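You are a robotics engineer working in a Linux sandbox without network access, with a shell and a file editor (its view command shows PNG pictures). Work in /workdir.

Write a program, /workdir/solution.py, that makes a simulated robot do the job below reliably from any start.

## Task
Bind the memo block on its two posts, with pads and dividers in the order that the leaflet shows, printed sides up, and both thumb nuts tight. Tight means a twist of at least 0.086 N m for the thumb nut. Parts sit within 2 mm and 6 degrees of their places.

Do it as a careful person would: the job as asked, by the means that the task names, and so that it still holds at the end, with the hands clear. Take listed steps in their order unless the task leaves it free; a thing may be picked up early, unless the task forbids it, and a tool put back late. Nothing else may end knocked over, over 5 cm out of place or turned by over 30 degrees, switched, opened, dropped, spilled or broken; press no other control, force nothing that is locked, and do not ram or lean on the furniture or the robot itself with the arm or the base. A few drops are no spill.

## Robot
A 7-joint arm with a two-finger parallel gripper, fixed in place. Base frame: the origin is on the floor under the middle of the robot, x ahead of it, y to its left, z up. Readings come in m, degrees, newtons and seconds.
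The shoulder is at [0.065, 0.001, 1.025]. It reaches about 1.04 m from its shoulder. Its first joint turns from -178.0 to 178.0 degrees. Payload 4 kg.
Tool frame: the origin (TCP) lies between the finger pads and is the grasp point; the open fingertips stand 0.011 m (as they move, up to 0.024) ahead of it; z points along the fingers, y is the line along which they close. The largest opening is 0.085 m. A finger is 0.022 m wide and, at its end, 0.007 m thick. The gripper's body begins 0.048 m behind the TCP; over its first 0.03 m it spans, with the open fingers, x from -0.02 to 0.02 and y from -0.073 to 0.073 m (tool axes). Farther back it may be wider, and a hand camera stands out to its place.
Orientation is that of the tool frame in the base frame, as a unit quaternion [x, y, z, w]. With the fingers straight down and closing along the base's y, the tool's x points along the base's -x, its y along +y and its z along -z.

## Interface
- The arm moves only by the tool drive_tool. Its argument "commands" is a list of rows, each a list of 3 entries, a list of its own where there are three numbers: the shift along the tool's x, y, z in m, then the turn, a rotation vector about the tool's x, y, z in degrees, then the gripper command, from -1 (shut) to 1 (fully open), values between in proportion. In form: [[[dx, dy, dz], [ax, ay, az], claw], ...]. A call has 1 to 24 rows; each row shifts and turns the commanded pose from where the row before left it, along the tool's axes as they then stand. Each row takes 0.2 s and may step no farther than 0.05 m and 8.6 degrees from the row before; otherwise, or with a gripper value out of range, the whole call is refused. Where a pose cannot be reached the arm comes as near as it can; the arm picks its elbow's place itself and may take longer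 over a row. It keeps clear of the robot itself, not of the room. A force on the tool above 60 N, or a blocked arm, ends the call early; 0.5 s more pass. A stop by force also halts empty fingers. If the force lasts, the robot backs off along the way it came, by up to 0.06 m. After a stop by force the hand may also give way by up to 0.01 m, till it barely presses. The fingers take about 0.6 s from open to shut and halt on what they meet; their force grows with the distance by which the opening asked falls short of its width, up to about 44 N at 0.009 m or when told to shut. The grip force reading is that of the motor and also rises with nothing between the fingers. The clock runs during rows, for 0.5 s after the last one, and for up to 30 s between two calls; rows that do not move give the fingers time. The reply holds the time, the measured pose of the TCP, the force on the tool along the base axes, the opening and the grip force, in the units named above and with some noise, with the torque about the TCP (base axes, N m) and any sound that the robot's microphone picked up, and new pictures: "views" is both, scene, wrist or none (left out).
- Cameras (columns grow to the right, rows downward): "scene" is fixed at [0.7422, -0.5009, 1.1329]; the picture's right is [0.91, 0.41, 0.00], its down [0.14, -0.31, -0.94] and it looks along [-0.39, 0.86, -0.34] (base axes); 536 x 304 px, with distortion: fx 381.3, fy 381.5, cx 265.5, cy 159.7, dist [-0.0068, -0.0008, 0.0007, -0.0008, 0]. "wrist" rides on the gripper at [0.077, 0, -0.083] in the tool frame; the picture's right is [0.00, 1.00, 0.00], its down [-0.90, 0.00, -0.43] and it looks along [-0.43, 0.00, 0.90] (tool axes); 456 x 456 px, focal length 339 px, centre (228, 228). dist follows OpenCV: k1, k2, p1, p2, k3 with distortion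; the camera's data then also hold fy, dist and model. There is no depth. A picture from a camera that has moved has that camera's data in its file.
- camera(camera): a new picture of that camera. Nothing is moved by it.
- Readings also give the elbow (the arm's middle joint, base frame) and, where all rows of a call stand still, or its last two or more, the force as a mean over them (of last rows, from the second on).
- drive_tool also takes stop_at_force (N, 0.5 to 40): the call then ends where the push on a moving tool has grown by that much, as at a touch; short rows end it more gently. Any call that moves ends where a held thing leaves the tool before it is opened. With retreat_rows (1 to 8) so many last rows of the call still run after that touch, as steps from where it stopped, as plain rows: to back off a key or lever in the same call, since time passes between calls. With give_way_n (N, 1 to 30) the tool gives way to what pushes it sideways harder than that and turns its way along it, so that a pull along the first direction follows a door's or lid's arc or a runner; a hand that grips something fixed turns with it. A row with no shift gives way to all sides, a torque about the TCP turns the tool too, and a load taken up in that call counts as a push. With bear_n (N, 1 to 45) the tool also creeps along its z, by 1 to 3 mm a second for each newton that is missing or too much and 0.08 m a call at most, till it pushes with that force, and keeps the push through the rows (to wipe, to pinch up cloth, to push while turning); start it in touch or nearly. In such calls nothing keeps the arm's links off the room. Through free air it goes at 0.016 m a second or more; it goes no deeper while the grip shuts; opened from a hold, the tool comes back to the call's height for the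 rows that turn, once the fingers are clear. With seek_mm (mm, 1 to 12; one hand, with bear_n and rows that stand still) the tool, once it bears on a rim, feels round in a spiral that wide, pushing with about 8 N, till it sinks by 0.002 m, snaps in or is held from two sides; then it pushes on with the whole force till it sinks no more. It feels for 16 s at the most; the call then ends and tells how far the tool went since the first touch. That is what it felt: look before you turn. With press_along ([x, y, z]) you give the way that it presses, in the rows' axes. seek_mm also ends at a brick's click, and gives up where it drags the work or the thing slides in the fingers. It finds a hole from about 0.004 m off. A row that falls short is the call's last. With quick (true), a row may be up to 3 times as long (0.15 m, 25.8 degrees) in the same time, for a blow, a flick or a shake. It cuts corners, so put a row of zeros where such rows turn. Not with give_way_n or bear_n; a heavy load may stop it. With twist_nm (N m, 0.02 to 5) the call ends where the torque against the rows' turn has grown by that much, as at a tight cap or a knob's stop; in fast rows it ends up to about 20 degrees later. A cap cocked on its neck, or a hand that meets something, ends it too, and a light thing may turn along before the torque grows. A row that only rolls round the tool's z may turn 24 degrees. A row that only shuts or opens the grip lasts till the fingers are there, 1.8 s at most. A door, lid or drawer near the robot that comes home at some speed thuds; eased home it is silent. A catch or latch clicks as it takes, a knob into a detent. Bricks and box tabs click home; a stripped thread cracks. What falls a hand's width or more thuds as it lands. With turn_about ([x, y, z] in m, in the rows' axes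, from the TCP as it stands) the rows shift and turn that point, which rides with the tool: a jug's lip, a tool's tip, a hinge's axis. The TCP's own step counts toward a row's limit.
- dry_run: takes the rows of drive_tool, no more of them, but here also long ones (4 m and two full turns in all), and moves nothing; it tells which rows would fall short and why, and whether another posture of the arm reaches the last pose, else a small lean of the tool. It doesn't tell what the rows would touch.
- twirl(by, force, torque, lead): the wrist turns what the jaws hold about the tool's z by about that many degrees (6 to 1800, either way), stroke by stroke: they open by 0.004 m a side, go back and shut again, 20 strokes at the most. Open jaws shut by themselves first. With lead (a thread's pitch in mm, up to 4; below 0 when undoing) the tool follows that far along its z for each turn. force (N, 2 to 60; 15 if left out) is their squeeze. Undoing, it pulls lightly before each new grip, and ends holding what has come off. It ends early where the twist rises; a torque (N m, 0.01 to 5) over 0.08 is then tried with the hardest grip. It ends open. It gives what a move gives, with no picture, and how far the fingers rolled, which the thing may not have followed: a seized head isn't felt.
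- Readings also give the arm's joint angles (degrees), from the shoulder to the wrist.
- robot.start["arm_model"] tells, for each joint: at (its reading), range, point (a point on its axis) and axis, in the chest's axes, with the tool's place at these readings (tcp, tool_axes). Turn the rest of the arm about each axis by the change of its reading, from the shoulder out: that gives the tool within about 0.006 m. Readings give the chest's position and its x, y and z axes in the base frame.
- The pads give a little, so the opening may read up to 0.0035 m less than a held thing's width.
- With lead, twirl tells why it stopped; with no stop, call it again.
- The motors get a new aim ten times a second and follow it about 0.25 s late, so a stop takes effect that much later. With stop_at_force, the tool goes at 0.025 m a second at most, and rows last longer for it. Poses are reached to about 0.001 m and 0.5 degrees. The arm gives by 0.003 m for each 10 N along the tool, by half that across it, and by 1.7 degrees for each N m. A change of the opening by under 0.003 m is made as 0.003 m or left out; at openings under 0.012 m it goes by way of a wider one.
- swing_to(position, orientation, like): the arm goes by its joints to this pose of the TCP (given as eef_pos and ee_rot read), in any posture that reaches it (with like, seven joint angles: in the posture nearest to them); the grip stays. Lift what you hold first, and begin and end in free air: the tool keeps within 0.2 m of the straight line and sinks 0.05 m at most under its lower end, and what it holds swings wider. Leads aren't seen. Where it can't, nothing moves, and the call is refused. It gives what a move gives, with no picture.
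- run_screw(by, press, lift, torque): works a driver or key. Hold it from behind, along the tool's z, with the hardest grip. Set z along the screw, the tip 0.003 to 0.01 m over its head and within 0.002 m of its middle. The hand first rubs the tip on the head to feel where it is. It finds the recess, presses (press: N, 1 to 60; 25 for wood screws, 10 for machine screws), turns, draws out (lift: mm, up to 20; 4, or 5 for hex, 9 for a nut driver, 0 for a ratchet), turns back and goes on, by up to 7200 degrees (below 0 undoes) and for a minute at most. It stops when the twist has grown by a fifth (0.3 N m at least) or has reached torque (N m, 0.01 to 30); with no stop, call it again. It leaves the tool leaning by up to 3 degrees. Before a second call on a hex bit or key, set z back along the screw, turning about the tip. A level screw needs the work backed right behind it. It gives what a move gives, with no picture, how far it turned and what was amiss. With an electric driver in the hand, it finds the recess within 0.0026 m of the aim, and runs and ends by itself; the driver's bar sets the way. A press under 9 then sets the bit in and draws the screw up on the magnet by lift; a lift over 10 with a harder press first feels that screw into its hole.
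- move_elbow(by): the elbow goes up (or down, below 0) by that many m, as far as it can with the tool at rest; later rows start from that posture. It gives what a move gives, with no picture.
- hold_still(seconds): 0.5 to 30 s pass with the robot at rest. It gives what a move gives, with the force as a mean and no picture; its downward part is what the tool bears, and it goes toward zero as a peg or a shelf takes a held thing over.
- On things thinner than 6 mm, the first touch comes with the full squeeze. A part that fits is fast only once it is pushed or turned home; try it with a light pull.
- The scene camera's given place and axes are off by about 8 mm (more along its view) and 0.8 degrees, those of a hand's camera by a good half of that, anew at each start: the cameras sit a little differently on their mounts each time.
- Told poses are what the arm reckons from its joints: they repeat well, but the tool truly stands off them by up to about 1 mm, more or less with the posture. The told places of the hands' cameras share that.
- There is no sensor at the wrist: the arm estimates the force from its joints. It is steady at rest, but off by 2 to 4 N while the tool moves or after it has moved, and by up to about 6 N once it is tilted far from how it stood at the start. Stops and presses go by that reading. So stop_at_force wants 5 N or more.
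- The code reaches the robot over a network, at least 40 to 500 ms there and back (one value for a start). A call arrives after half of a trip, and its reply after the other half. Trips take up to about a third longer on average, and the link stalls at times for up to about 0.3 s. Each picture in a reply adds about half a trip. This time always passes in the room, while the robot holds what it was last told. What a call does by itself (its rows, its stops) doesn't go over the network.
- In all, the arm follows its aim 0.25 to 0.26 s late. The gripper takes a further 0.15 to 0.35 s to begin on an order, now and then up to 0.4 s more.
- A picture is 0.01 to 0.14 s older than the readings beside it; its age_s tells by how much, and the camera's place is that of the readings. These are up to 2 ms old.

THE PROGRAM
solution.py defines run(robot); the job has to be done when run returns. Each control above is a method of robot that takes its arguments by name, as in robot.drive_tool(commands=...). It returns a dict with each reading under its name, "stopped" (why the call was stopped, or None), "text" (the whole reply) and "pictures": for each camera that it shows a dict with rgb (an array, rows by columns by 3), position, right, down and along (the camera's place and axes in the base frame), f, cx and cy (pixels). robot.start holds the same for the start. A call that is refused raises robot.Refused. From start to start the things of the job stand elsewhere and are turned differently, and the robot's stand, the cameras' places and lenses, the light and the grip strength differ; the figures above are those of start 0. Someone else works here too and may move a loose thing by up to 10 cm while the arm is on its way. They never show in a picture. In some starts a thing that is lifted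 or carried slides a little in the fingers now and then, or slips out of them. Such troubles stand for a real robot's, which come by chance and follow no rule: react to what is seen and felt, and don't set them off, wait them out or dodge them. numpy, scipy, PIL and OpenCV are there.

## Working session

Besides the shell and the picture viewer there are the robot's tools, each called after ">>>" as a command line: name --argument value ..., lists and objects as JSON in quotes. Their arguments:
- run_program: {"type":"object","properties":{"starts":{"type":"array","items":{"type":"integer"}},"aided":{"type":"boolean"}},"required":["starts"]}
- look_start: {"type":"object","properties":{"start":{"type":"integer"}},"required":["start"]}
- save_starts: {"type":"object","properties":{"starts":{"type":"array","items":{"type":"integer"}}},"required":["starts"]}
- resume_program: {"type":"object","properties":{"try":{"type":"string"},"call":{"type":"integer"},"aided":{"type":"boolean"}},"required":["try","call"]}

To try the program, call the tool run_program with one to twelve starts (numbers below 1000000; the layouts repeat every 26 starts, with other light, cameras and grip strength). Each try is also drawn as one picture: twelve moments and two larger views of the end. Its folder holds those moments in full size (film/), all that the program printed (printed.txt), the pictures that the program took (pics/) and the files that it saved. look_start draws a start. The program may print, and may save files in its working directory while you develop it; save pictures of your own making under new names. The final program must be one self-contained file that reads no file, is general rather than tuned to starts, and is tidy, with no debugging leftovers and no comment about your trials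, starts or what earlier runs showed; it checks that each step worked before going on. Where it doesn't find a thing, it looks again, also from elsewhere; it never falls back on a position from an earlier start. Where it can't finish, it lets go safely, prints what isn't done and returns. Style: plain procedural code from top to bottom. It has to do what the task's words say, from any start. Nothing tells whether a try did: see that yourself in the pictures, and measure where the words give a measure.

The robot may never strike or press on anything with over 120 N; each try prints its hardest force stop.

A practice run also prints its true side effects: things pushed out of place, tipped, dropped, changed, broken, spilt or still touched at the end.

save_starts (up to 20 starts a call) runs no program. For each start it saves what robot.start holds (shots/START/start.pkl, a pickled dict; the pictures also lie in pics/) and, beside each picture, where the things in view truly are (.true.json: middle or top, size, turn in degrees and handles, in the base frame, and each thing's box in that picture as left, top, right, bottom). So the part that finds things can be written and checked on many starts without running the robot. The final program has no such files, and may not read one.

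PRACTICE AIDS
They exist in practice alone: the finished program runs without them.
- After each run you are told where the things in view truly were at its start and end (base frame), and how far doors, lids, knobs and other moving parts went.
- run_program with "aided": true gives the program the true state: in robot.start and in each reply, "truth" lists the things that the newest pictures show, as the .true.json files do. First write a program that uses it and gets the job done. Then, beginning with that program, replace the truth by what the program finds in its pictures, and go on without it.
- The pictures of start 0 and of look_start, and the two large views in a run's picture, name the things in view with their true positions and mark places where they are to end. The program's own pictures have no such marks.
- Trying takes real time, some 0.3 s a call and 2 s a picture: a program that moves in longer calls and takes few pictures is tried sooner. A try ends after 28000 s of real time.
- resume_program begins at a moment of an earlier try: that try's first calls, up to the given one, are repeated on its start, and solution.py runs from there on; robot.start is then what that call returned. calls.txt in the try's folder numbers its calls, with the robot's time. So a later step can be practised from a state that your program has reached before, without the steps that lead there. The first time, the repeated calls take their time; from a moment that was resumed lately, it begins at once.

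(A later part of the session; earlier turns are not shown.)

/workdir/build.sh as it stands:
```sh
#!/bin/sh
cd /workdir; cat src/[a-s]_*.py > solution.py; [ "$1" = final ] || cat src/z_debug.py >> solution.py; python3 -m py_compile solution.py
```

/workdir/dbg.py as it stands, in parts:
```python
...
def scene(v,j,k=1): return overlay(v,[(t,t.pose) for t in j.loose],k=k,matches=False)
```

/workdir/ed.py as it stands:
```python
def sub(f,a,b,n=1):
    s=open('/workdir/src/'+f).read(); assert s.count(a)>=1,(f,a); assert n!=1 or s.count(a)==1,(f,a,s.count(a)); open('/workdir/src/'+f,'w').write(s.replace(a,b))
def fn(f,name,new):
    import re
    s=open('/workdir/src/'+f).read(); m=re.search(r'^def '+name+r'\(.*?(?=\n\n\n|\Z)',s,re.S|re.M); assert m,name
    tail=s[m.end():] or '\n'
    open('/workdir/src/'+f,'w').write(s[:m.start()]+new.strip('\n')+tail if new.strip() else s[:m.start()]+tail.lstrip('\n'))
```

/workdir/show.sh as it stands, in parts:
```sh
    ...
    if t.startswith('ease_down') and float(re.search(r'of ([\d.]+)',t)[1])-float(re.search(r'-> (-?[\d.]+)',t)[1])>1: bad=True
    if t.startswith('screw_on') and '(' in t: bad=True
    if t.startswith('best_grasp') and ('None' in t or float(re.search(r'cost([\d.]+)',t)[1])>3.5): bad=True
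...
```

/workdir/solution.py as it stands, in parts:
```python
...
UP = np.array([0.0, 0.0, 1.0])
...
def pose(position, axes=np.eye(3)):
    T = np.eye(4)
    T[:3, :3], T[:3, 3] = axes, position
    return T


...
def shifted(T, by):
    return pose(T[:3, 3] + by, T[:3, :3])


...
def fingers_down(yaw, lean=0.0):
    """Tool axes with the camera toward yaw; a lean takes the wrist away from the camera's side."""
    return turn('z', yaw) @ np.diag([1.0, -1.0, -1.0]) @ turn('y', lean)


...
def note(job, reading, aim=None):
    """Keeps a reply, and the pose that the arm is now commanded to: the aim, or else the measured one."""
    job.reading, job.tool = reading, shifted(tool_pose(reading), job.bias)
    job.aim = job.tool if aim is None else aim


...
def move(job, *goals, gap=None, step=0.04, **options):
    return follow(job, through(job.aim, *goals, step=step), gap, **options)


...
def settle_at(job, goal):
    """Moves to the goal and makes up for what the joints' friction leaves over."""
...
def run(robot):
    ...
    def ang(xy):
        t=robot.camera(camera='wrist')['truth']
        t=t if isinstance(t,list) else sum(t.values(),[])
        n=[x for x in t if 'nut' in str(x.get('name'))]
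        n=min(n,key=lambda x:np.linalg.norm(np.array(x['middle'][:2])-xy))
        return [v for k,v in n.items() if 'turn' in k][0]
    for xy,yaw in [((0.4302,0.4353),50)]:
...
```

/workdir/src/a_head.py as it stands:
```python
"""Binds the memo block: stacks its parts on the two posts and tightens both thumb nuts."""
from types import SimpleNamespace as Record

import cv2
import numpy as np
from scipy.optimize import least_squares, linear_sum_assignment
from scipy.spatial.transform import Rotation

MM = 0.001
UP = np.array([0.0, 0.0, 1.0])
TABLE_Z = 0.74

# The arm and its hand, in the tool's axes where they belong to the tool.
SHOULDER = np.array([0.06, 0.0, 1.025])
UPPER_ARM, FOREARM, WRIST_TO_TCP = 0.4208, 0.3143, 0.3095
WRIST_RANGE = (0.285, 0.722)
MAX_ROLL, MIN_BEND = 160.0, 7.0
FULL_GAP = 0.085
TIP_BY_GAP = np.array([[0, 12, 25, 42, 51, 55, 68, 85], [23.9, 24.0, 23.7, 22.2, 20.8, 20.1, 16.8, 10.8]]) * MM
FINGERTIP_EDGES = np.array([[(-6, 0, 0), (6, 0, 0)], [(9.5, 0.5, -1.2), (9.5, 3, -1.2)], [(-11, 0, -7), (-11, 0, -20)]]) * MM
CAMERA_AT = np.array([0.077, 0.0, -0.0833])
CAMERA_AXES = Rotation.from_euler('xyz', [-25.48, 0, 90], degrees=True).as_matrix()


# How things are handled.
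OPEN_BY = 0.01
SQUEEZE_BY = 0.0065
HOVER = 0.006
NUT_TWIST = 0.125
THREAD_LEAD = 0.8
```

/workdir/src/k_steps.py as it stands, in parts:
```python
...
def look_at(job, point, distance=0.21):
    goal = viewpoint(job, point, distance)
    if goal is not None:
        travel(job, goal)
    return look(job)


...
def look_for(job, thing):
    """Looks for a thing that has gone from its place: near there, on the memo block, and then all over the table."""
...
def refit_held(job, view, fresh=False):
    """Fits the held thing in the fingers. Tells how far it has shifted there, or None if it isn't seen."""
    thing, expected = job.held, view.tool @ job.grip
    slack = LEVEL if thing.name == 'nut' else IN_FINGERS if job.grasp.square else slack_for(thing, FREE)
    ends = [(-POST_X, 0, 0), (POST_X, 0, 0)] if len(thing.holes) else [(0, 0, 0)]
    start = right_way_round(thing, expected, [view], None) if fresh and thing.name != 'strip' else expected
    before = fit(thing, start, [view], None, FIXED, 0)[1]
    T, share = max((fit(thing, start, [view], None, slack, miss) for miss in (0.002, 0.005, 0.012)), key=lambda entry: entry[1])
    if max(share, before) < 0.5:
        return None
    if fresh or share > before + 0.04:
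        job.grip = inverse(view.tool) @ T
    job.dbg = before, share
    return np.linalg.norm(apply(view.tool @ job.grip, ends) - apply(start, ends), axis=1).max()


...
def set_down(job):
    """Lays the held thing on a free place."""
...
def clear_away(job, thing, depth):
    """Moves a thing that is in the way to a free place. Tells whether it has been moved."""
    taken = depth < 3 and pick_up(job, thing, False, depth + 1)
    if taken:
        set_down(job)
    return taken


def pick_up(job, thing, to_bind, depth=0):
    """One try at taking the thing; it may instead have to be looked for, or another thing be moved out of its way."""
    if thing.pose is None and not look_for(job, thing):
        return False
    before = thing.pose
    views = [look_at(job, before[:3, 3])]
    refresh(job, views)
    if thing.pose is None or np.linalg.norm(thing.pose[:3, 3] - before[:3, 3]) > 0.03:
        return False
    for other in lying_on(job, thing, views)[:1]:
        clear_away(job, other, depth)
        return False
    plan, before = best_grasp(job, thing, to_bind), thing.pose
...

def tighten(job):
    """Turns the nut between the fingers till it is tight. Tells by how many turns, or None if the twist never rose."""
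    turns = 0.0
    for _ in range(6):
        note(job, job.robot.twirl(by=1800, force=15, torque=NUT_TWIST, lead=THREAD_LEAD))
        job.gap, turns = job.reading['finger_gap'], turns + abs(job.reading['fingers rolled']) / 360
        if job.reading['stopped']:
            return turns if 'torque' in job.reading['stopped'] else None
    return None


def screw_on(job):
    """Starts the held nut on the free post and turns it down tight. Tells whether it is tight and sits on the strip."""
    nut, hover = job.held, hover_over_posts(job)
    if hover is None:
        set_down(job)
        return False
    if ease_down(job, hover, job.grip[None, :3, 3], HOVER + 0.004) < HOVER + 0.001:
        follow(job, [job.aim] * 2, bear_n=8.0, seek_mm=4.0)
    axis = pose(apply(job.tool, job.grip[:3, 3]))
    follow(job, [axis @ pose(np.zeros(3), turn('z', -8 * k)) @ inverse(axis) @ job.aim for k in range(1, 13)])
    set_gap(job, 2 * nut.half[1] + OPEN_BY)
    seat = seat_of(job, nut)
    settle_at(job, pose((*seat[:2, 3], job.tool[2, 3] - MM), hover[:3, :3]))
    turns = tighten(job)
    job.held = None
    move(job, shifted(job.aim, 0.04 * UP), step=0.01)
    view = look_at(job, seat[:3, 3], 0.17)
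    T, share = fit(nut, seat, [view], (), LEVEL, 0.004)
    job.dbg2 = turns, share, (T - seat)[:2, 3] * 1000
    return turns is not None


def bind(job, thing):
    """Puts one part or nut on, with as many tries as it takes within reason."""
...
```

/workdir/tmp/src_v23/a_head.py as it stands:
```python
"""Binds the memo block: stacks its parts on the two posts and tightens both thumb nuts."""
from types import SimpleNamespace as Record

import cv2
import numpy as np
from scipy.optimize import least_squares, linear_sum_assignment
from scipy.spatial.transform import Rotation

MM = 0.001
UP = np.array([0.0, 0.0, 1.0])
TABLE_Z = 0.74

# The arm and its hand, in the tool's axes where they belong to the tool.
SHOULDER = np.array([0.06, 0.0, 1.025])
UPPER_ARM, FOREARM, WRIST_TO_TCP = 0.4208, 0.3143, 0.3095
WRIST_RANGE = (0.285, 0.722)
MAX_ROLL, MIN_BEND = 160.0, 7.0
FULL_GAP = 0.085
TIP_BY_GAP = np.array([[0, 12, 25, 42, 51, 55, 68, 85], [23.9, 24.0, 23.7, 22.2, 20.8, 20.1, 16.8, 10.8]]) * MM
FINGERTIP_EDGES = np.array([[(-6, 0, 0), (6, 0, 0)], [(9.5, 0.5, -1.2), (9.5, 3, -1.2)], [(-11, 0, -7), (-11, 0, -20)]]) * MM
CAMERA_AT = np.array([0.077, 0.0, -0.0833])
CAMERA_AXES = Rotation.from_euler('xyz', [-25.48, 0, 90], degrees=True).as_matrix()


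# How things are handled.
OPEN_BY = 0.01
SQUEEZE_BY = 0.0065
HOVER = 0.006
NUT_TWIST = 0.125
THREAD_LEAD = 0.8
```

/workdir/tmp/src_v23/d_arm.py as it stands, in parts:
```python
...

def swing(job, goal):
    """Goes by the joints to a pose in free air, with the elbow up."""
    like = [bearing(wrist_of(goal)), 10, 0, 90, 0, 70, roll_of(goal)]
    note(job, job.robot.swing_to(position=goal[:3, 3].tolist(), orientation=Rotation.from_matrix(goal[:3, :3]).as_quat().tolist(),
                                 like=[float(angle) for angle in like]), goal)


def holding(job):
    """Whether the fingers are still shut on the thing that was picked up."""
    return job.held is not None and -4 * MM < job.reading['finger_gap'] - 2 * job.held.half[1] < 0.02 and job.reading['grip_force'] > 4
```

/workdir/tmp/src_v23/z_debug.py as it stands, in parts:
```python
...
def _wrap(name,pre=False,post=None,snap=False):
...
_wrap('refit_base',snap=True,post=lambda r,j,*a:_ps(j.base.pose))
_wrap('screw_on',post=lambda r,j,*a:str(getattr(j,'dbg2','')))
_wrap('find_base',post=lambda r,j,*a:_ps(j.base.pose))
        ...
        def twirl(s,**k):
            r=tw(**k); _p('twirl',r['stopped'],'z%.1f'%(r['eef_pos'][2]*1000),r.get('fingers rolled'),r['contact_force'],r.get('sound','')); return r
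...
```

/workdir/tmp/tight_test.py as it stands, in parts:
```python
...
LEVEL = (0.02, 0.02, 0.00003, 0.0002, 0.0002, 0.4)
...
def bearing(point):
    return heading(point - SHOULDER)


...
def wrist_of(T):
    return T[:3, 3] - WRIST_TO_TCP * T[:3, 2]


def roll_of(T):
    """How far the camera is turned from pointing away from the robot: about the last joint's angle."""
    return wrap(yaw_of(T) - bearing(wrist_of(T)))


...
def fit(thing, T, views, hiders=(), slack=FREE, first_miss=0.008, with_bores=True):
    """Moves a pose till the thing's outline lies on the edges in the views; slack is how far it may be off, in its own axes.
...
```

```bash
cd /workdir; python3 -c "
import json,glob
f=sorted(glob.glob('shots/1/**/*.true.json',recursive=True))[0]; d=json.load(open(f)); d=d if isinstance(d,list) else list(d.values())[0]; print([x for x in d if 'nut' in str(x)][:1])"
```

```text
Traceback (most recent call last):
  File "<string>", line 3, in <module>
    f=sorted(glob.glob('shots/1/**/*.true.json',recursive=True))[0]; d=json.load(open(f)); d=d if isinstance(d,list) else list(d.values())[0]; print([x for x in d if 'nut' in str(x)][:1])
                                                                                                                                                                 ^
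TypeError: 'float' object is not iterable
```

```bash
cd /workdir; python3 -c "
import json,glob
f=sorted(glob.glob('shots/1/**/*scene.true.json',recursive=True))[0]; d=json.load(open(f)); print(d.keys()); print([x for x in d['things'] if 'nut' in str(x)][:1])"
```

```text
dict_keys(['time_s', 'things'])
[{'name': 'thumb nut', 'centre': [0.592, 0.094, 0.748], 'size': [0.022, 0.022, 0.013], 'yaw': 3.0, 'tilt': 11, 'foot_top_z': [0.738, 0.757], 'box': [366, 156, 374, 161]}]
```

```bash
cd /workdir; sed -i "s/x\['middle'\]/x['centre']/; s/if 'turn' in k/if 'yaw' in k/; s/t=t if isinstance(t,list) else sum(t.values(),\[\])/t=t if isinstance(t,list) else t.get('things') or sum([v if isinstance(v,list) else v['things'] for v in t.values()],[])/" solution.py
```

```text
(no output)
```

>>> resume_program --try "023_start105" --call 629 --aided true

```text
start 105: the program ran to its end; ended at 1575 s after 128 calls; force stops 0; side effects: none; picture: runs/030_start105/film.png
truly, at the start (base frame, m): memo block base middle [0.453, 0.47, 0.773], turned 84.0 degrees; blue paper pad middle [0.334, 0.578, 0.755], turned -45.0 degrees; purple tab divider middle [0.695, 0.31, 0.754], turned -42.0 degrees; green paper pad middle [0.087, 0.645, 0.75], turned -57.0 degrees; teal tab divider middle [0.397, 0.64, 0.754], turned -45.0 degrees; yellow paper pad middle [0.566, 0.366, 0.742], turned -75.0 degrees; red tab divider middle [0.267, 0.51, 0.754], turned -45.0 degrees; orange paper pad middle [0.33, 0.779, 0.75], turned -11.0 degrees; white tab divider middle [0.807, 0.21, 0.754], turned -42.0 degrees; pink paper pad middle [0.221, 0.554, 0.757], turned 99.0 degrees; floral memo cover middle [0.792, 0.055, 0.749], turned 142.0 degrees; brass binding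 strip middle [0.688, 0.076, 0.754], turned -42.0 degrees; thumb nut middle [0.592, 0.094, 0.748], turned 3.0 degrees; thumb nut middle [0.466, 0.301, 0.746], turned 152.0 degrees; pad board middle [0.281, 0.631, 0.746], turned -45.0 degrees
truly, at the end (base frame, m): memo block base middle [0.45, 0.47, 0.773], turned 85.0 degrees; blue paper pad middle [0.449, 0.47, 0.768], turned 85.0 degrees; purple tab divider middle [0.453, 0.469, 0.771], turned 84.0 degrees; green paper pad middle [0.448, 0.47, 0.774], turned 85.0 degrees; teal tab divider middle [0.452, 0.469, 0.777], turned 85.0 degrees; yellow paper pad middle [0.449, 0.47, 0.78], turned 85.0 degrees; red tab divider middle [0.453, 0.47, 0.783], turned 85.0 degrees; orange paper pad middle [0.449, 0.47, 0.786], turned 85.0 degrees; white tab divider middle [0.452, 0.469, 0.789], turned 84.0 degrees; pink paper pad middle [0.448, 0.47, 0.792], turned 85.0 degrees; floral memo cover middle [0.448, 0.47, 0.796], turned 85.0 degrees; brass binding strip middle [0.431, 0.472, 0.798], turned 85.0 degrees; thumb nut middle [0.435, 0.507, 0.806], turned 33.0 degrees; thumb nut middle [0.428, 0.435, 0.806], turned 126.0 degrees; pad board middle [0.281, 0.631, 0.746], turned -45.0 degrees; memo block leaflet middle [0.695, 0.581, 0.873], turned -48.0 degrees
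144.0
0.02 from -120 to -31 85.0 3 the twist at the wrist rose to the torque asked for
0.04 from -151 to -17 126.0 3 the twist at the wrist rose to the torque asked for
0.06 from -138 to -11 100.0 3 the twist at the wrist rose to the torque asked for
0.079 from -131 to -2 100.0 3 the twist at the wrist rose to the torque asked for
0.086 from -123 to -6 100.0 3 the twist at the wrist rose to the torque asked for
0.1 from -126 to 0 99.0 3 the twist at the wrist rose to the torque asked for
0.125 from -120 to 8 125.0 3 the twist at the wrist rose to the torque asked for
0.125 from -113 to 6 100.0 3 the twist at the wrist rose to the torque asked for
0.15 from -115 to 11 125.0 3 the twist at the wrist rose to the torque asked for
0.18 from -109 to 14 125.0 3 the twist at the wrist rose to the torque asked for
0.22 from -106 to 18 125.0 3 the twist at the wrist rose to the torque asked for
```

```bash
cd /workdir; cat src/[a-j]_*.py > solution.py; cat >> solution.py <<'P'

def run(robot):
    job = Record(robot=robot, gap=0.032, bias=np.zeros(3))
    note(job, robot.start)
    T = pose((0.4364,0.5070, 0.8245), fingers_down(53))
    move(job, shifted(T, 0.05*UP), gap=0.032); settle_at(job, T)
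    for _ in range(5):
        r=robot.twirl(by=-1800, force=15, lead=-0.8); note(job,r)
        print(r['fingers rolled'], r['strokes'], r['stopped'], r['eef_pos'], r['finger_gap'], r['grip_force'])
        if r['stopped']: break
    print(r['text'][-300:])
    job.gap=0.0155
    move(job, shifted(job.aim, 0.04*UP)); print(job.reading['finger_gap'])
P
```

```text
(no output)
```

>>> resume_program --try "023_start105" --call 629

```text
start 105: the program ran to its end; ended at 1425 s after 14 calls; force stops 0; side effects: bind nut is still touched; picture: runs/031_start105/film.png
truly, at the start (base frame, m): memo block base middle [0.453, 0.47, 0.773], turned 84.0 degrees; blue paper pad middle [0.334, 0.578, 0.755], turned -45.0 degrees; purple tab divider middle [0.695, 0.31, 0.754], turned -42.0 degrees; green paper pad middle [0.087, 0.645, 0.75], turned -57.0 degrees; teal tab divider middle [0.397, 0.64, 0.754], turned -45.0 degrees; yellow paper pad middle [0.566, 0.366, 0.742], turned -75.0 degrees; red tab divider middle [0.267, 0.51, 0.754], turned -45.0 degrees; orange paper pad middle [0.33, 0.779, 0.75], turned -11.0 degrees; white tab divider middle [0.807, 0.21, 0.754], turned -42.0 degrees; pink paper pad middle [0.221, 0.554, 0.757], turned 99.0 degrees; floral memo cover middle [0.792, 0.055, 0.749], turned 142.0 degrees; brass binding strip middle [0.688, 0.076, 0.754], turned -42.0 degrees; thumb nut middle [0.592, 0.094, 0.748], turned 3.0 degrees; thumb nut middle [0.466, 0.301, 0.746], turned 152.0 degrees; pad board middle [0.281, 0.631, 0.746], turned -45.0 degrees
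truly, at the end (base frame, m): memo block base middle [0.452, 0.47, 0.773], turned 85.0 degrees; blue paper pad middle [0.451, 0.47, 0.768], turned 85.0 degrees; purple tab divider middle [0.454, 0.47, 0.771], turned 85.0 degrees; green paper pad middle [0.45, 0.47, 0.774], turned 85.0 degrees; teal tab divider middle [0.454, 0.47, 0.777], turned 85.0 degrees; yellow paper pad middle [0.451, 0.47, 0.78], turned 85.0 degrees; red tab divider middle [0.454, 0.47, 0.783], turned 85.0 degrees; orange paper pad middle [0.45, 0.47, 0.786], turned 85.0 degrees; white tab divider middle [0.454, 0.47, 0.789], turned 85.0 degrees; pink paper pad middle [0.449, 0.47, 0.792], turned 85.0 degrees; floral memo cover middle [0.45, 0.47, 0.796], turned 85.0 degrees; brass binding strip middle [0.433, 0.472, 0.798], turned 86.0 degrees; thumb nut middle [0.436, 0.507, 0.856], turned -141.0 degrees; thumb nut middle [0.43, 0.436, 0.806], turned 144.0 degrees; pad board middle [0.281, 0.631, 0.746], turned -45.0 degrees; memo block leaflet middle [0.695, 0.581, 0.873], turned -48.0 degrees
-900.0 6 None [0.4363, 0.5075, 0.8268] 0.0323 0.0
-720.0 5 None [0.4361, 0.5073, 0.8284] 0.0328 0.1
-720.0 5 it has come off its thread and is still held [0.4362, 0.5071, 0.8355] 0.0216 39.6
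16
grip_force: 39.6
joint angles: [37.6, 61.2, -42.1, 57.2, 38.2, 73.8, 158.3]
elbow: [0.3549, 0.2179, 1.2309]
chest position: [0.0001, 0.0, 1.0249]
chest axes: [[1.0, 0.0, 0.0], [0.0, 1.0, 0.0], [0.0, 0.0, 1.0]]
fingers rolled: -720.0
strokes: 5
stopped: it has come off its thread and is still held
0.0216
```

```bash
cd /workdir; python3 - <<'P'
import json,glob
for s in range(26):
    seen={}
    for f in glob.glob(f'shots/{s}/**/*.true.json',recursive=True):
        for x in json.load(open(f))['things']: seen[(x['name'],tuple(x['centre']))]=x
    print(s,len(seen),[(x['name'].split()[0],x.get('tilt')) for x in seen.values() if (x.get('tilt') or 0)>8 and 'leaflet' not in x['name']], {k for x in seen.values() for k in x}-{'name','centre','size','yaw','tilt','foot_top_z','box'})
P
```

```text
0 15 [('yellow', 12), ('orange', 10)] set()
1 15 [('green', 17), ('floral', 9), ('thumb', 11)] set()
2 16 [('orange', 9), ('floral', 13)] set()
3 15 [('yellow', 9)] set()
4 15 [('floral', 11)] set()
5 16 [('blue', 17), ('yellow', 20)] set()
6 16 [('yellow', 14), ('floral', 17)] set()
7 15 [] set()
8 16 [('blue', 11), ('pink', 19)] set()
9 15 [('green', 9), ('floral', 11)] set()
10 16 [('green', 17), ('orange', 9), ('pink', 9), ('floral', 13)] set()
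11 15 [('green', 16), ('pink', 11)] set()
12 15 [('green', 9), ('yellow', 19), ('thumb', 40)] set()
13 14 [('blue', 9), ('green', 10), ('orange', 18)] set()
14 15 [('green', 15), ('red', 16), ('orange', 15), ('pink', 16), ('floral', 14)] set()
15 16 [('yellow', 13)] set()
16 16 [('green', 10)] set()
17 16 [('blue', 12), ('green', 15), ('yellow', 9), ('floral', 9)] set()
18 15 [('blue', 10), ('green', 10), ('red', 11), ('orange', 11), ('thumb', 34)] set()
19 15 [('blue', 11), ('green', 15), ('yellow', 10), ('red', 15), ('orange', 11), ('floral', 11)] set()
20 15 [('yellow', 12), ('orange', 12)] set()
21 16 [] set()
22 15 [('green', 10), ('yellow', 9)] set()
23 15 [('blue', 19), ('orange', 14), ('floral', 9)] set()
24 15 [('pink', 11), ('floral', 18)] set()
25 14 [('orange', 11), ('pink', 9)] set()
```

```bash
cd /workdir; python3 - <<'P'
from ed import *
sub('a_head.py','NUT_TWIST = 0.125','NUT_TWIST = 0.17')
fn('d_arm.py','swing','''
def swing(job, goal):
    """Goes by the joints to a pose in free air, with the elbow up, or else straight there."""
    like = [float(angle) for angle in (bearing(wrist_of(goal)), 10, 0, 90, 0, 70, roll_of(goal))]
    try:
        note(job, job.robot.swing_to(position=goal[:3, 3].tolist(), orientation=Rotation.from_matrix(goal[:3, :3]).as_quat().tolist(),
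                                     like=like), goal)
    except job.robot.Refused:
        move(job, goal)
''')
fn('k_steps.py','tighten','''
def tighten(job):
    """Turns the nut between the fingers till the twist stops it twice running. Tells by how many turns, or None if it never does."""
    turns = 0.0
    for _ in range(8):
        note(job, job.robot.twirl(by=1800, force=15, torque=NUT_TWIST, lead=THREAD_LEAD))
        rolled = abs(job.reading['fingers rolled'])
        job.gap, turns = job.reading['finger_gap'], turns + rolled / 360
        if 'torque' in (job.reading['stopped'] or '') and rolled < 30:
            return turns
        if turns > FULL_TURNS + 4:
            break
    return None


def take_off(job):
    """Undoes a nut that hasn't run down as it should, and lays it aside."""
    for _ in range(4):
        note(job, job.robot.twirl(by=-1800, force=15, lead=-THREAD_LEAD))
        if job.reading['stopped']:
            break
    job.gap = 2 * job.held.half[1] + (-SQUEEZE_BY if holding(job) else OPEN_BY)
    move(job, shifted(job.aim, 0.04 * UP), step=0.01)
    set_down(job)
''')
sub('a_head.py','THREAD_LEAD = 0.8','THREAD_LEAD, FULL_TURNS = 0.8, 5.7')
sub('k_steps.py','''    turns = tighten(job)
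    job.held = None
    move(job, shifted(job.aim, 0.04 * UP), step=0.01)
    view = look_at(job, seat[:3, 3], 0.17)
    T, share = fit(nut, seat, [view], (), LEVEL, 0.004)
    job.dbg2 = turns, share, (T - seat)[:2, 3] * 1000
    return turns is not None
''','''    turns = tighten(job)
    if turns is None or turns < FULL_TURNS - 2:
        take_off(job)
        return False
    job.held = None
    move(job, shifted(job.aim, 0.04 * UP), step=0.01)
    T, share = fit(nut, seat, [look_at(job, seat[:3, 3], 0.17)], (), LEVEL, 0.004)
    job.dbg2 = turns, share, (T - seat)[:2, 3] * 1000
    return share > 0.4
''')
P
grep -n "def bind" -A18 src/k_steps.py
```

```text
379:def bind(job, thing):
380-    """Puts one part or nut on, with as many tries as it takes within reason."""
381-    for _ in range(14):
382-        if not pick_up(job, thing, True):
383-            continue
384-        if not job.grasp.direct:
385-            set_down(job)
386-        elif thing.name == 'nut':
387-            if screw_on(job):
388-                job.nuts_on.append(next(x for x in (-POST_X, POST_X) if x not in job.nuts_on))
389-                return True
390-        elif thread_on(job):
391-            job.loose = [other for other in job.loose if other is not thing]
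392-            job.stack.append(thing)
393-            return True
394-    return False
395-
396-
397-def run(robot):
```

```bash
cd /workdir; python3 - <<'P'
from ed import *
fn('k_steps.py','tighten','''
def tighten(job):
    """Turns the nut between the fingers till the twist stops it twice running. Tells by how many turns, or 0 if it never does."""
    turns = 0.0
    for _ in range(8):
        note(job, job.robot.twirl(by=1800, force=15, torque=NUT_TWIST, lead=THREAD_LEAD))
        rolled = abs(job.reading['fingers rolled'])
        job.gap, turns = job.reading['finger_gap'], turns + rolled / 360
        if job.gap < 2 * job.held.half[1] or turns > FULL_TURNS + 4:
            break
        if 'torque' in (job.reading['stopped'] or '') and rolled < 30:
            return turns
    return 0.0
''')
sub('k_steps.py','''    for _ in range(4):
        note(job, job.robot.twirl(by=-1800''','''    for _ in range(4 * (job.gap > 2 * job.held.half[1])):
        note(job, job.robot.twirl(by=-1800''')
sub('k_steps.py','''    turns = tighten(job)
    if turns is None or turns < FULL_TURNS - 2:
        take_off(job)
        return False
    job.held = None
    move(job, shifted(job.aim, 0.04 * UP), step=0.01)
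    T, share = fit(nut, seat, [look_at(job, seat[:3, 3], 0.17)], (), LEVEL, 0.004)
    job.dbg2 = turns, share, (T - seat)[:2, 3] * 1000
    return share > 0.4
''','''    if tighten(job) < FULL_TURNS - 2:
        take_off(job)
        return False
    job.held = None
    move(job, shifted(job.aim, 0.04 * UP), step=0.01)
    return True
''')
sub('k_steps.py','''Tells whether it is tight and sits on the strip."""''','''Tells whether it has run all the way down and is tight."""''')
sub('k_steps.py','''    if max(share, before) < 0.5:
''','''    if max(share, before) < (0.75 if thing.name == 'nut' and fresh and not thing.failed else 0.5):
''')
sub('k_steps.py','''    """One try at taking the thing; it may instead have to be looked for, or another thing be moved out of its way."""
    if thing.pose is None and not look_for(job, thing):
        return False
''','''    """One try at taking the thing; another thing may have to be moved out of its way instead."""
''')
sub('k_steps.py','''    for _ in range(14):
        if not pick_up(job, thing, True):
''','''    for _ in range(20):
        if thing.pose is None and not unearth(job, thing):
            return False
        if not pick_up(job, thing, True):
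''')
sub('k_steps.py','''def pick_up(job''','''def unearth(job, thing):
    """Looks for a lost thing. While it isn't seen, the parts that it is likeliest to lie under are moved aside."""
    def distance(other):
        return other.pose[2, 2] if thing.last_seen is None else np.linalg.norm(other.pose[:2, 3] - thing.last_seen[:2])

    if look_for(job, thing):
        return True
    sheets = [other for other in job.loose if other.pose is not None and other.name not in ('nut', 'strip')]
    for other in sorted(sheets, key=distance)[:3]:
        if other.pose is not None:
            clear_away(job, other, 0)
        if look_for(job, thing):
            return True
    return False


def pick_up(job''')
sub('z_debug.py',"_wrap('screw_on',post=lambda r,j,*a:str(getattr(j,'dbg2','')))","_wrap('tighten'); _wrap('take_off',True); _wrap('unearth',True)")
P
sed -i "s/if t.startswith('screw_on') and '(' in t: bad=True/if re.match('tighten|take_off|unearth',t): bad=True/" show.sh; ./build.sh
```

```text
(no output)
```

>>> run_program --starts '[113,116,118,123,106,110,111,114]'

```text
start 113: the program ran to its end; ended at 768 s after 592 calls; force stops 0; side effects: none; picture: runs/032_start113/film.png
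truly, at the start (base frame, m): memo block base middle [0.458, 0.417, 0.773], turned 8.0 degrees; blue paper pad middle [0.276, 0.738, 0.747], turned -161.0 degrees; purple tab divider middle [0.64, 0.326, 0.754], turned -45.0 degrees; green paper pad middle [0.027, 0.62, 0.752], turned 150.0 degrees; teal tab divider middle [0.33, 0.593, 0.754], turned -49.0 degrees; yellow paper pad middle [0.781, 0.36, 0.742], turned 95.0 degrees; red tab divider middle [0.192, 0.472, 0.754], turned -49.0 degrees; orange paper pad middle [0.21, 0.467, 0.757], turned 135.0 degrees; white tab divider middle [0.746, 0.22, 0.754], turned -45.0 degrees; pink paper pad middle [0.141, 0.662, 0.754], turned -36.0 degrees; floral memo cover middle [0.567, 0.312, 0.753], turned 143.0 degrees; brass binding strip middle [0.619, 0.093, 0.754], turned -45.0 degrees; thumb nut middle [0.571, 0.046, 0.746], turned -124.0 degrees; thumb nut middle [0.396, 0.301, 0.746], turned -5.0 degrees; cover board middle [0.631, 0.211, 0.746], turned -45.0 degrees
truly, at the end (base frame, m): memo block base middle [0.458, 0.417, 0.773], turned 8.0 degrees; blue paper pad middle [0.459, 0.418, 0.768], turned 8.0 degrees; purple tab divider middle [0.459, 0.416, 0.771], turned 8.0 degrees; green paper pad middle [0.458, 0.419, 0.774], turned 7.0 degrees; teal tab divider middle [0.459, 0.415, 0.777], turned 7.0 degrees; yellow paper pad middle [0.458, 0.419, 0.78], turned 8.0 degrees; red tab divider middle [0.459, 0.416, 0.783], turned 8.0 degrees; orange paper pad middle [0.458, 0.419, 0.786], turned 8.0 degrees; white tab divider middle [0.459, 0.415, 0.789], turned 7.0 degrees; pink paper pad middle [0.458, 0.419, 0.792], turned 7.0 degrees; floral memo cover middle [0.458, 0.419, 0.795], turned 7.0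 degrees; brass binding strip middle [0.456, 0.436, 0.797], turned 7.0 degrees; thumb nut middle [0.571, 0.046, 0.746], turned -124.0 degrees
Not done: nut, nut
stack 11 nuts 0 views 117 cpu 58

start 116: the program ran to its end; ended at 444 s after 275 calls; force stops 0; side effects: none; picture: runs/032_start116/film.png
truly, at the start (base frame, m): memo block base middle [0.555, 0.416, 0.773], turned -24.0 degrees; blue paper pad middle [0.345, 0.845, 0.742], turned 110.0 degrees; purple tab divider middle [0.711, 0.326, 0.754], turned -45.0 degrees; green paper pad middle [0.089, 0.676, 0.752], turned 160.0 degrees; teal tab divider middle [0.376, 0.636, 0.754], turned -49.0 degrees; yellow paper pad middle [0.793, 0.296, 0.754], turned 123.0 degrees; red tab divider middle [0.238, 0.515, 0.754], turned -49.0 degrees; orange paper pad middle [0.459, 0.537, 0.742], turned -168.0 degrees; white tab divider middle [0.816, 0.22, 0.754], turned -46.0 degrees; pink paper pad middle [0.328, 0.459, 0.751], turned 145.0 degrees; floral memo cover middle [0.778, 0.028, 0.745], turned -160.0 degrees; brass binding strip middle [0.689, 0.092, 0.754], turned -45.0 degrees; thumb nut middle [0.515, 0.202, 0.75], turned 30.0 degrees; thumb nut middle [0.492, 0.267, 0.746], turned 98.0 degrees
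truly, at the end (base frame, m): memo block base middle [0.556, 0.416, 0.773], turned -24.0 degrees; blue paper pad middle [0.556, 0.417, 0.768], turned -24.0 degrees; purple tab divider middle [0.595, 0.472, 0.741], turned -24.0 degrees; green paper pad middle [0.089, 0.676, 0.752], turned 160.0 degrees; teal tab divider middle [0.376, 0.636, 0.754], turned -49.0 degrees; yellow paper pad middle [0.436, 0.327, 0.742], turned 137.0 degrees; red tab divider middle [0.238, 0.515, 0.754], turned -49.0 degrees; orange paper pad middle [0.459, 0.537, 0.742], turned -168.0 degrees; white tab divider middle [0.818, 0.218, 0.754], turned -44.0 degrees; pink paper pad middle [0.328, 0.459, 0.751], turned 145.0 degrees; floral memo cover middle [0.779, 0.028, 0.745], turned -160.0 degrees; brass binding strip middle [0.69, 0.093, 0.754], turned -45.0 degrees; thumb nut middle [0.516, 0.203, 0.749], turned 31.0 degrees; thumb nut middle [0.492, 0.267, 0.746], turned 98.0 degrees
Not done: purple, green, teal, yellow, red, orange, white, pink, cover, strip, nut, nut
stack 1 nuts 0 views 62 cpu 91

start 118: the program ran to its end; ended at 1586 s after 741 calls; force stops 0; side effects: none; picture: runs/032_start118/film.png
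truly, at the start (base frame, m): memo block base middle [0.593, 0.428, 0.773], turned -46.0 degrees; blue paper pad middle [0.467, 0.487, 0.742], turned 50.0 degrees; purple tab divider middle [0.764, 0.283, 0.754], turned -46.0 degrees; green paper pad middle [0.151, 0.643, 0.753], turned -126.0 degrees; teal tab divider middle [0.407, 0.575, 0.754], turned -52.0 degrees; yellow paper pad middle [0.523, 0.305, 0.742], turned 38.0 degrees; red tab divider middle [0.261, 0.461, 0.759], turned -52.0 degrees; orange paper pad middle [0.309, 0.773, 0.749], turned 166.0 degrees; white tab divider middle [0.869, 0.175, 0.754], turned -46.0 degrees; pink paper pad middle [0.22, 0.469, 0.754], turned -141.0 degrees; floral memo cover middle [0.749, 0.03, 0.756], turned -145.0 degrees; brass binding strip middle [0.74, 0.05, 0.754], turned -46.0 degrees; thumb nut middle [0.376, 0.389, 0.746], turned -116.0 degrees; thumb nut middle [0.617, 0.07, 0.746], turned 85.0 degrees; pad board middle [0.291, 0.58, 0.746], turned -52.0 degrees
truly, at the end (base frame, m): memo block base middle [0.593, 0.427, 0.773], turned -47.0 degrees; blue paper pad middle [0.594, 0.427, 0.768], turned -47.0 degrees; purple tab divider middle [0.591, 0.425, 0.771], turned -47.0 degrees; green paper pad middle [0.594, 0.428, 0.774], turned -47.0 degrees; teal tab divider middle [0.592, 0.425, 0.777], turned -48.0 degrees; yellow paper pad middle [0.594, 0.427, 0.78], turned -47.0 degrees; red tab divider middle [0.592, 0.425, 0.783], turned -47.0 degrees; orange paper pad middle [0.594, 0.427, 0.786], turned -47.0 degrees; white tab divider middle [0.591, 0.424, 0.789], turned -47.0 degrees; pink paper pad middle [0.595, 0.427, 0.792], turned -47.0 degrees; floral memo cover middle [0.594, 0.428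, 0.796], turned -47.0 degrees; brass binding strip middle [0.606, 0.44, 0.798], turned -46.0 degrees; thumb nut middle [0.582, 0.466, 0.806], turned -159.0 degrees; thumb nut middle [0.631, 0.413, 0.806], turned 73.0 degrees
stack 11 nuts 2 views 123 cpu 67

start 123: the program ran to its end; ended at 939 s after 688 calls; force stops 0; side effects: none; picture: runs/032_start123/film.png
truly, at the start (base frame, m): memo block base middle [0.411, 0.363, 0.773], turned -75.0 degrees; blue paper pad middle [0.286, 0.508, 0.754], turned -88.0 degrees; purple tab divider middle [0.568, 0.243, 0.754], turned -46.0 degrees; green paper pad middle [0.068, 0.449, 0.753], turned 111.0 degrees; teal tab divider middle [0.246, 0.573, 0.754], turned -49.0 degrees; yellow paper pad middle [0.477, 0.046, 0.753], turned 53.0 degrees; red tab divider middle [0.106, 0.452, 0.758], turned -49.0 degrees; orange paper pad middle [0.207, 0.667, 0.754], turned -105.0 degrees; white tab divider middle [0.672, 0.135, 0.754], turned -46.0 degrees; pink paper pad middle [0.22, 0.33, 0.742], turned 111.0 degrees; floral memo cover middle [0.68, 0.058, 0.754], turned -35.0 degrees; brass binding strip middle [0.542, 0.01, 0.754], turned -46.0 degrees; thumb nut middle [0.734, 0.264, 0.746], turned 128.0 degrees; thumb nut middle [0.382, 0.07, 0.746], turned 37.0 degrees; pad board middle [0.13, 0.572, 0.746], turned -49.0 degrees
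truly, at the end (base frame, m): memo block base middle [0.411, 0.363, 0.773], turned -75.0 degrees; blue paper pad middle [0.413, 0.364, 0.768], turned -75.0 degrees; purple tab divider middle [0.409, 0.363, 0.771], turned -75.0 degrees; green paper pad middle [0.413, 0.364, 0.774], turned -75.0 degrees; teal tab divider middle [0.408, 0.362, 0.777], turned -75.0 degrees; yellow paper pad middle [0.413, 0.364, 0.78], turned -75.0 degrees; red tab divider middle [0.408, 0.363, 0.783], turned -75.0 degrees; orange paper pad middle [0.412, 0.363, 0.786], turned -76.0 degrees; white tab divider middle [0.409, 0.363, 0.789], turned -74.0 degrees; pink paper pad middle [0.413, 0.364, 0.792], turned -75.0 degrees; floral memo cover middle [0.412, 0.364, 0.795], turned -75.0 degrees; brass binding strip middle [0.429, 0.369, 0.797], turned 105.0 degrees; thumb nut middle [0.734, 0.264, 0.746], turned 128.0 degrees; thumb nut middle [0.382, 0.07, 0.746], turned 37.0 degrees; memo block leaflet middle [0.572, 0.503, 0.873], turned -44.0 degrees; cover board middle [0.556, 0.128, 0.746], turned -46.0 degrees
Not done: strip, nut, nut
stack 10 nuts 0 views 145 cpu 78

start 106: the program ran to its end; ended at 576 s after 438 calls; force stops 0; side effects: none; picture: runs/032_start106/film.png
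truly, at the start (base frame, m): memo block base middle [0.403, 0.354, 0.773], turned 68.0 degrees; blue paper pad middle [0.289, 0.397, 0.745], turned -129.0 degrees; purple tab divider middle [0.64, 0.255, 0.754], turned -45.0 degrees; green paper pad middle [0.151, 0.465, 0.757], turned -91.0 degrees; teal tab divider middle [0.326, 0.569, 0.754], turned -45.0 degrees; yellow paper pad middle [0.706, -0.013, 0.751], turned 169.0 degrees; red tab divider middle [0.196, 0.439, 0.754], turned -45.0 degrees; orange paper pad middle [0.27, 0.685, 0.751], turned -141.0 degrees; white tab divider middle [0.746, 0.149, 0.754], turned -45.0 degrees; pink paper pad middle [0.051, 0.612, 0.752], turned 98.0 degrees; floral memo cover middle [0.815, 0.131, 0.754], turned -153.0 degrees; brass binding strip middle [0.618, 0.022, 0.754], turned -45.0 degrees; thumb nut middle [0.403, 0.154, 0.746], turned 1.0 degrees; thumb nut middle [0.441, 0.232, 0.746], turned 124.0 degrees; cover board middle [0.631, 0.14, 0.746], turned -45.0 degrees
truly, at the end (base frame, m): memo block base middle [0.403, 0.354, 0.773], turned 68.0 degrees; blue paper pad middle [0.509, 0.287, 0.742], turned -135.0 degrees; purple tab divider middle [0.64, 0.255, 0.754], turned -45.0 degrees; green paper pad middle [0.151, 0.465, 0.757], turned -91.0 degrees; teal tab divider middle [0.326, 0.569, 0.754], turned -45.0 degrees; yellow paper pad middle [0.706, -0.013, 0.751], turned 169.0 degrees; red tab divider middle [0.196, 0.439, 0.754], turned -45.0 degrees; orange paper pad middle [0.27, 0.685, 0.751], turned -141.0 degrees; white tab divider middle [0.746, 0.149, 0.754], turned -45.0 degrees; pink paper pad middle [0.051, 0.612, 0.752], turned 98.0 degrees; floral memo cover middle [0.815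, 0.131, 0.754], turned -153.0 degrees; brass binding strip middle [0.618, 0.022, 0.754], turned -45.0 degrees; thumb nut middle [0.403, 0.154, 0.746], turned 1.0 degrees; thumb nut middle [0.441, 0.232, 0.746], turned 124.0 degrees; memo block leaflet middle [0.563, 0.569, 0.873], turned -46.0 degrees
Not done: blue, purple, green, teal, yellow, red, orange, white, pink, cover, strip, nut, nut
stack 0 nuts 0 views 89 cpu 74

start 110: the program ran to its end; ended at 440 s after 302 calls; force stops 0; side effects: none; picture: runs/032_start110/film.png
truly, at the start (base frame, m): memo block base middle [0.466, 0.306, 0.773], turned 178.0 degrees; blue paper pad middle [0.075, 0.486, 0.746], turned 130.0 degrees; purple tab divider middle [0.715, 0.181, 0.754], turned -47.0 degrees; green paper pad middle [0.2, 0.546, 0.753], turned 69.0 degrees; teal tab divider middle [0.397, 0.499, 0.754], turned -45.0 degrees; yellow paper pad middle [0.646, 0.207, 0.755], turned 30.0 degrees; red tab divider middle [0.267, 0.368, 0.754], turned -45.0 degrees; orange paper pad middle [0.293, 0.607, 0.755], turned -45.0 degrees; white tab divider middle [0.817, 0.071, 0.754], turned -47.0 degrees; pink paper pad middle [0.385, 0.661, 0.742], turned 132.0 degrees; floral memo cover middle [0.851, 0.002, 0.752], turned -162.0 degrees; brass binding strip middle [0.685, -0.052, 0.754], turned -47.0 degrees; thumb nut middle [0.477, 0.153, 0.746], turned -173.0 degrees; thumb nut middle [0.734, -0.048, 0.752], turned -56.0 degrees; pad board middle [0.281, 0.489, 0.746], turned -45.0 degrees
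truly, at the end (base frame, m): memo block base middle [0.466, 0.306, 0.773], turned 178.0 degrees; blue paper pad middle [0.466, 0.304, 0.768], turned 179.0 degrees; purple tab divider middle [0.467, 0.308, 0.771], turned 179.0 degrees; green paper pad middle [0.467, 0.304, 0.774], turned 178.0 degrees; teal tab divider middle [0.466, 0.308, 0.777], turned 179.0 degrees; yellow paper pad middle [0.466, 0.304, 0.78], turned 178.0 degrees; red tab divider middle [0.267, 0.368, 0.754], turned -45.0 degrees; orange paper pad middle [0.293, 0.607, 0.755], turned -45.0 degrees; white tab divider middle [0.817, 0.071, 0.754], turned -47.0 degrees; pink paper pad middle [0.385, 0.661, 0.742], turned 132.0 degrees; floral memo cover middle [0.851, 0.002, 0.752], turned -162.0 degrees; brass binding strip middle [0.685, -0.052, 0.754], turned -47.0 degrees; thumb nut middle [0.477, 0.153, 0.746], turned -173.0 degrees; thumb nut middle [0.734, -0.048, 0.752], turned -56.0 degrees
Not done: red, orange, white, pink, cover, strip, nut, nut
stack 5 nuts 0 views 69 cpu 57

start 111: the program ran to its end; ended at 1191 s after 630 calls; force stops 0; side effects: none; picture: runs/032_start111/film.png
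truly, at the start (base frame, m): memo block base middle [0.494, 0.457, 0.773], turned 116.0 degrees; blue paper pad middle [0.199, 0.46, 0.757], turned -175.0 degrees; purple tab divider middle [0.67, 0.308, 0.754], turned -44.0 degrees; green paper pad middle [0.093, 0.547, 0.748], turned -129.0 degrees; teal tab divider middle [0.345, 0.575, 0.754], turned -49.0 degrees; yellow paper pad middle [0.874, 0.207, 0.751], turned -145.0 degrees; red tab divider middle [0.206, 0.455, 0.754], turned -49.0 degrees; orange paper pad middle [0.376, 0.743, 0.742], turned 93.0 degrees; white tab divider middle [0.777, 0.203, 0.754], turned -44.0 degrees; pink paper pad middle [0.34, 0.52, 0.756], turned -144.0 degrees; floral memo cover middle [0.459, 0.184, 0.745], turned 137.0 degrees; brass binding strip middle [0.651, 0.075, 0.754], turned -44.0 degrees; thumb nut middle [0.378, 0.359, 0.746], turned 70.0 degrees; thumb nut middle [0.541, 0.209, 0.752], turned 22.0 degrees; pad board middle [0.23, 0.575, 0.746], turned -49.0 degrees; memo block leaflet middle [0.636, 0.57, 0.873], turned -46.0 degrees
truly, at the end (base frame, m): memo block base middle [0.491, 0.457, 0.773], turned 115.0 degrees; blue paper pad middle [0.489, 0.456, 0.768], turned 115.0 degrees; purple tab divider middle [0.493, 0.457, 0.771], turned 115.0 degrees; green paper pad middle [0.489, 0.456, 0.774], turned 115.0 degrees; teal tab divider middle [0.493, 0.457, 0.777], turned 115.0 degrees; yellow paper pad middle [0.49, 0.456, 0.78], turned 115.0 degrees; red tab divider middle [0.493, 0.457, 0.783], turned 115.0 degrees; orange paper pad middle [0.489, 0.456, 0.786], turned 116.0 degrees; white tab divider middle [0.493, 0.457, 0.789], turned 115.0 degrees; pink paper pad middle [0.489, 0.456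, 0.792], turned 115.0 degrees; floral memo cover middle [0.489, 0.456, 0.796], turned 115.0 degrees; brass binding strip middle [0.474, 0.449, 0.798], turned 115.0 degrees; thumb nut middle [0.49, 0.416, 0.806], turned 30.0 degrees; thumb nut middle [0.459, 0.481, 0.806], turned -5.0 degrees
stack 11 nuts 2 views 105 cpu 54

start 114: the program ran to its end; ended at 1465 s after 697 calls; force stops 0; side effects: none; picture: runs/032_start114/film.png
truly, at the start (base frame, m): memo block base middle [0.442, 0.414, 0.773], turned -34.0 degrees; blue paper pad middle [0.3, 0.54, 0.757], turned 73.0 degrees; purple tab divider middle [0.603, 0.285, 0.754], turned -42.0 degrees; green paper pad middle [0.22, 0.37, 0.75], turned 167.0 degrees; teal tab divider middle [0.309, 0.588, 0.754], turned -42.0 degrees; yellow paper pad middle [0.717, 0.125, 0.756], turned 27.0 degrees; red tab divider middle [0.187, 0.45, 0.754], turned -42.0 degrees; orange paper pad middle [0.283, 0.677, 0.753], turned 39.0 degrees; white tab divider middle [0.714, 0.185, 0.754], turned -42.0 degrees; pink paper pad middle [0.029, 0.601, 0.752], turned 2.0 degrees; floral memo cover middle [0.636, -0.007, 0.753], turned -102.0 degrees; brass binding strip middle [0.594, 0.051, 0.754], turned -42.0 degrees; thumb nut middle [0.374, 0.308, 0.746], turned -112.0 degrees; thumb nut middle [0.308, 0.307, 0.746], turned -20.0 degrees; cover board middle [0.6, 0.169, 0.746], turned -42.0 degrees; memo block leaflet middle [0.573, 0.562, 0.873], turned -45.0 degrees
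truly, at the end (base frame, m): memo block base middle [0.444, 0.415, 0.773], turned -35.0 degrees; blue paper pad middle [0.445, 0.416, 0.768], turned -34.0 degrees; purple tab divider middle [0.443, 0.413, 0.771], turned -34.0 degrees; green paper pad middle [0.445, 0.417, 0.774], turned -35.0 degrees; teal tab divider middle [0.442, 0.414, 0.777], turned -35.0 degrees; yellow paper pad middle [0.445, 0.416, 0.78], turned -34.0 degrees; red tab divider middle [0.442, 0.414, 0.783], turned -35.0 degrees; orange paper pad middle [0.445, 0.416, 0.786], turned -34.0 degrees; white tab divider middle [0.442, 0.413, 0.789], turned -34.0 degrees; pink paper pad middle [0.444, 0.416, 0.792], turned -34.0 degrees; floral memo cover middle [0.445, 0.416, 0.796], turned -34.0 degrees; brass binding strip middle [0.454, 0.43, 0.798], turned -34.0 degrees; thumb nut middle [0.425, 0.451, 0.806], turned -126.0 degrees; thumb nut middle [0.484, 0.41, 0.806], turned -43.0 degrees; memo block leaflet middle [0.573, 0.562, 0.873], turned -45.0 degrees
stack 11 nuts 2 views 113 cpu 57
```

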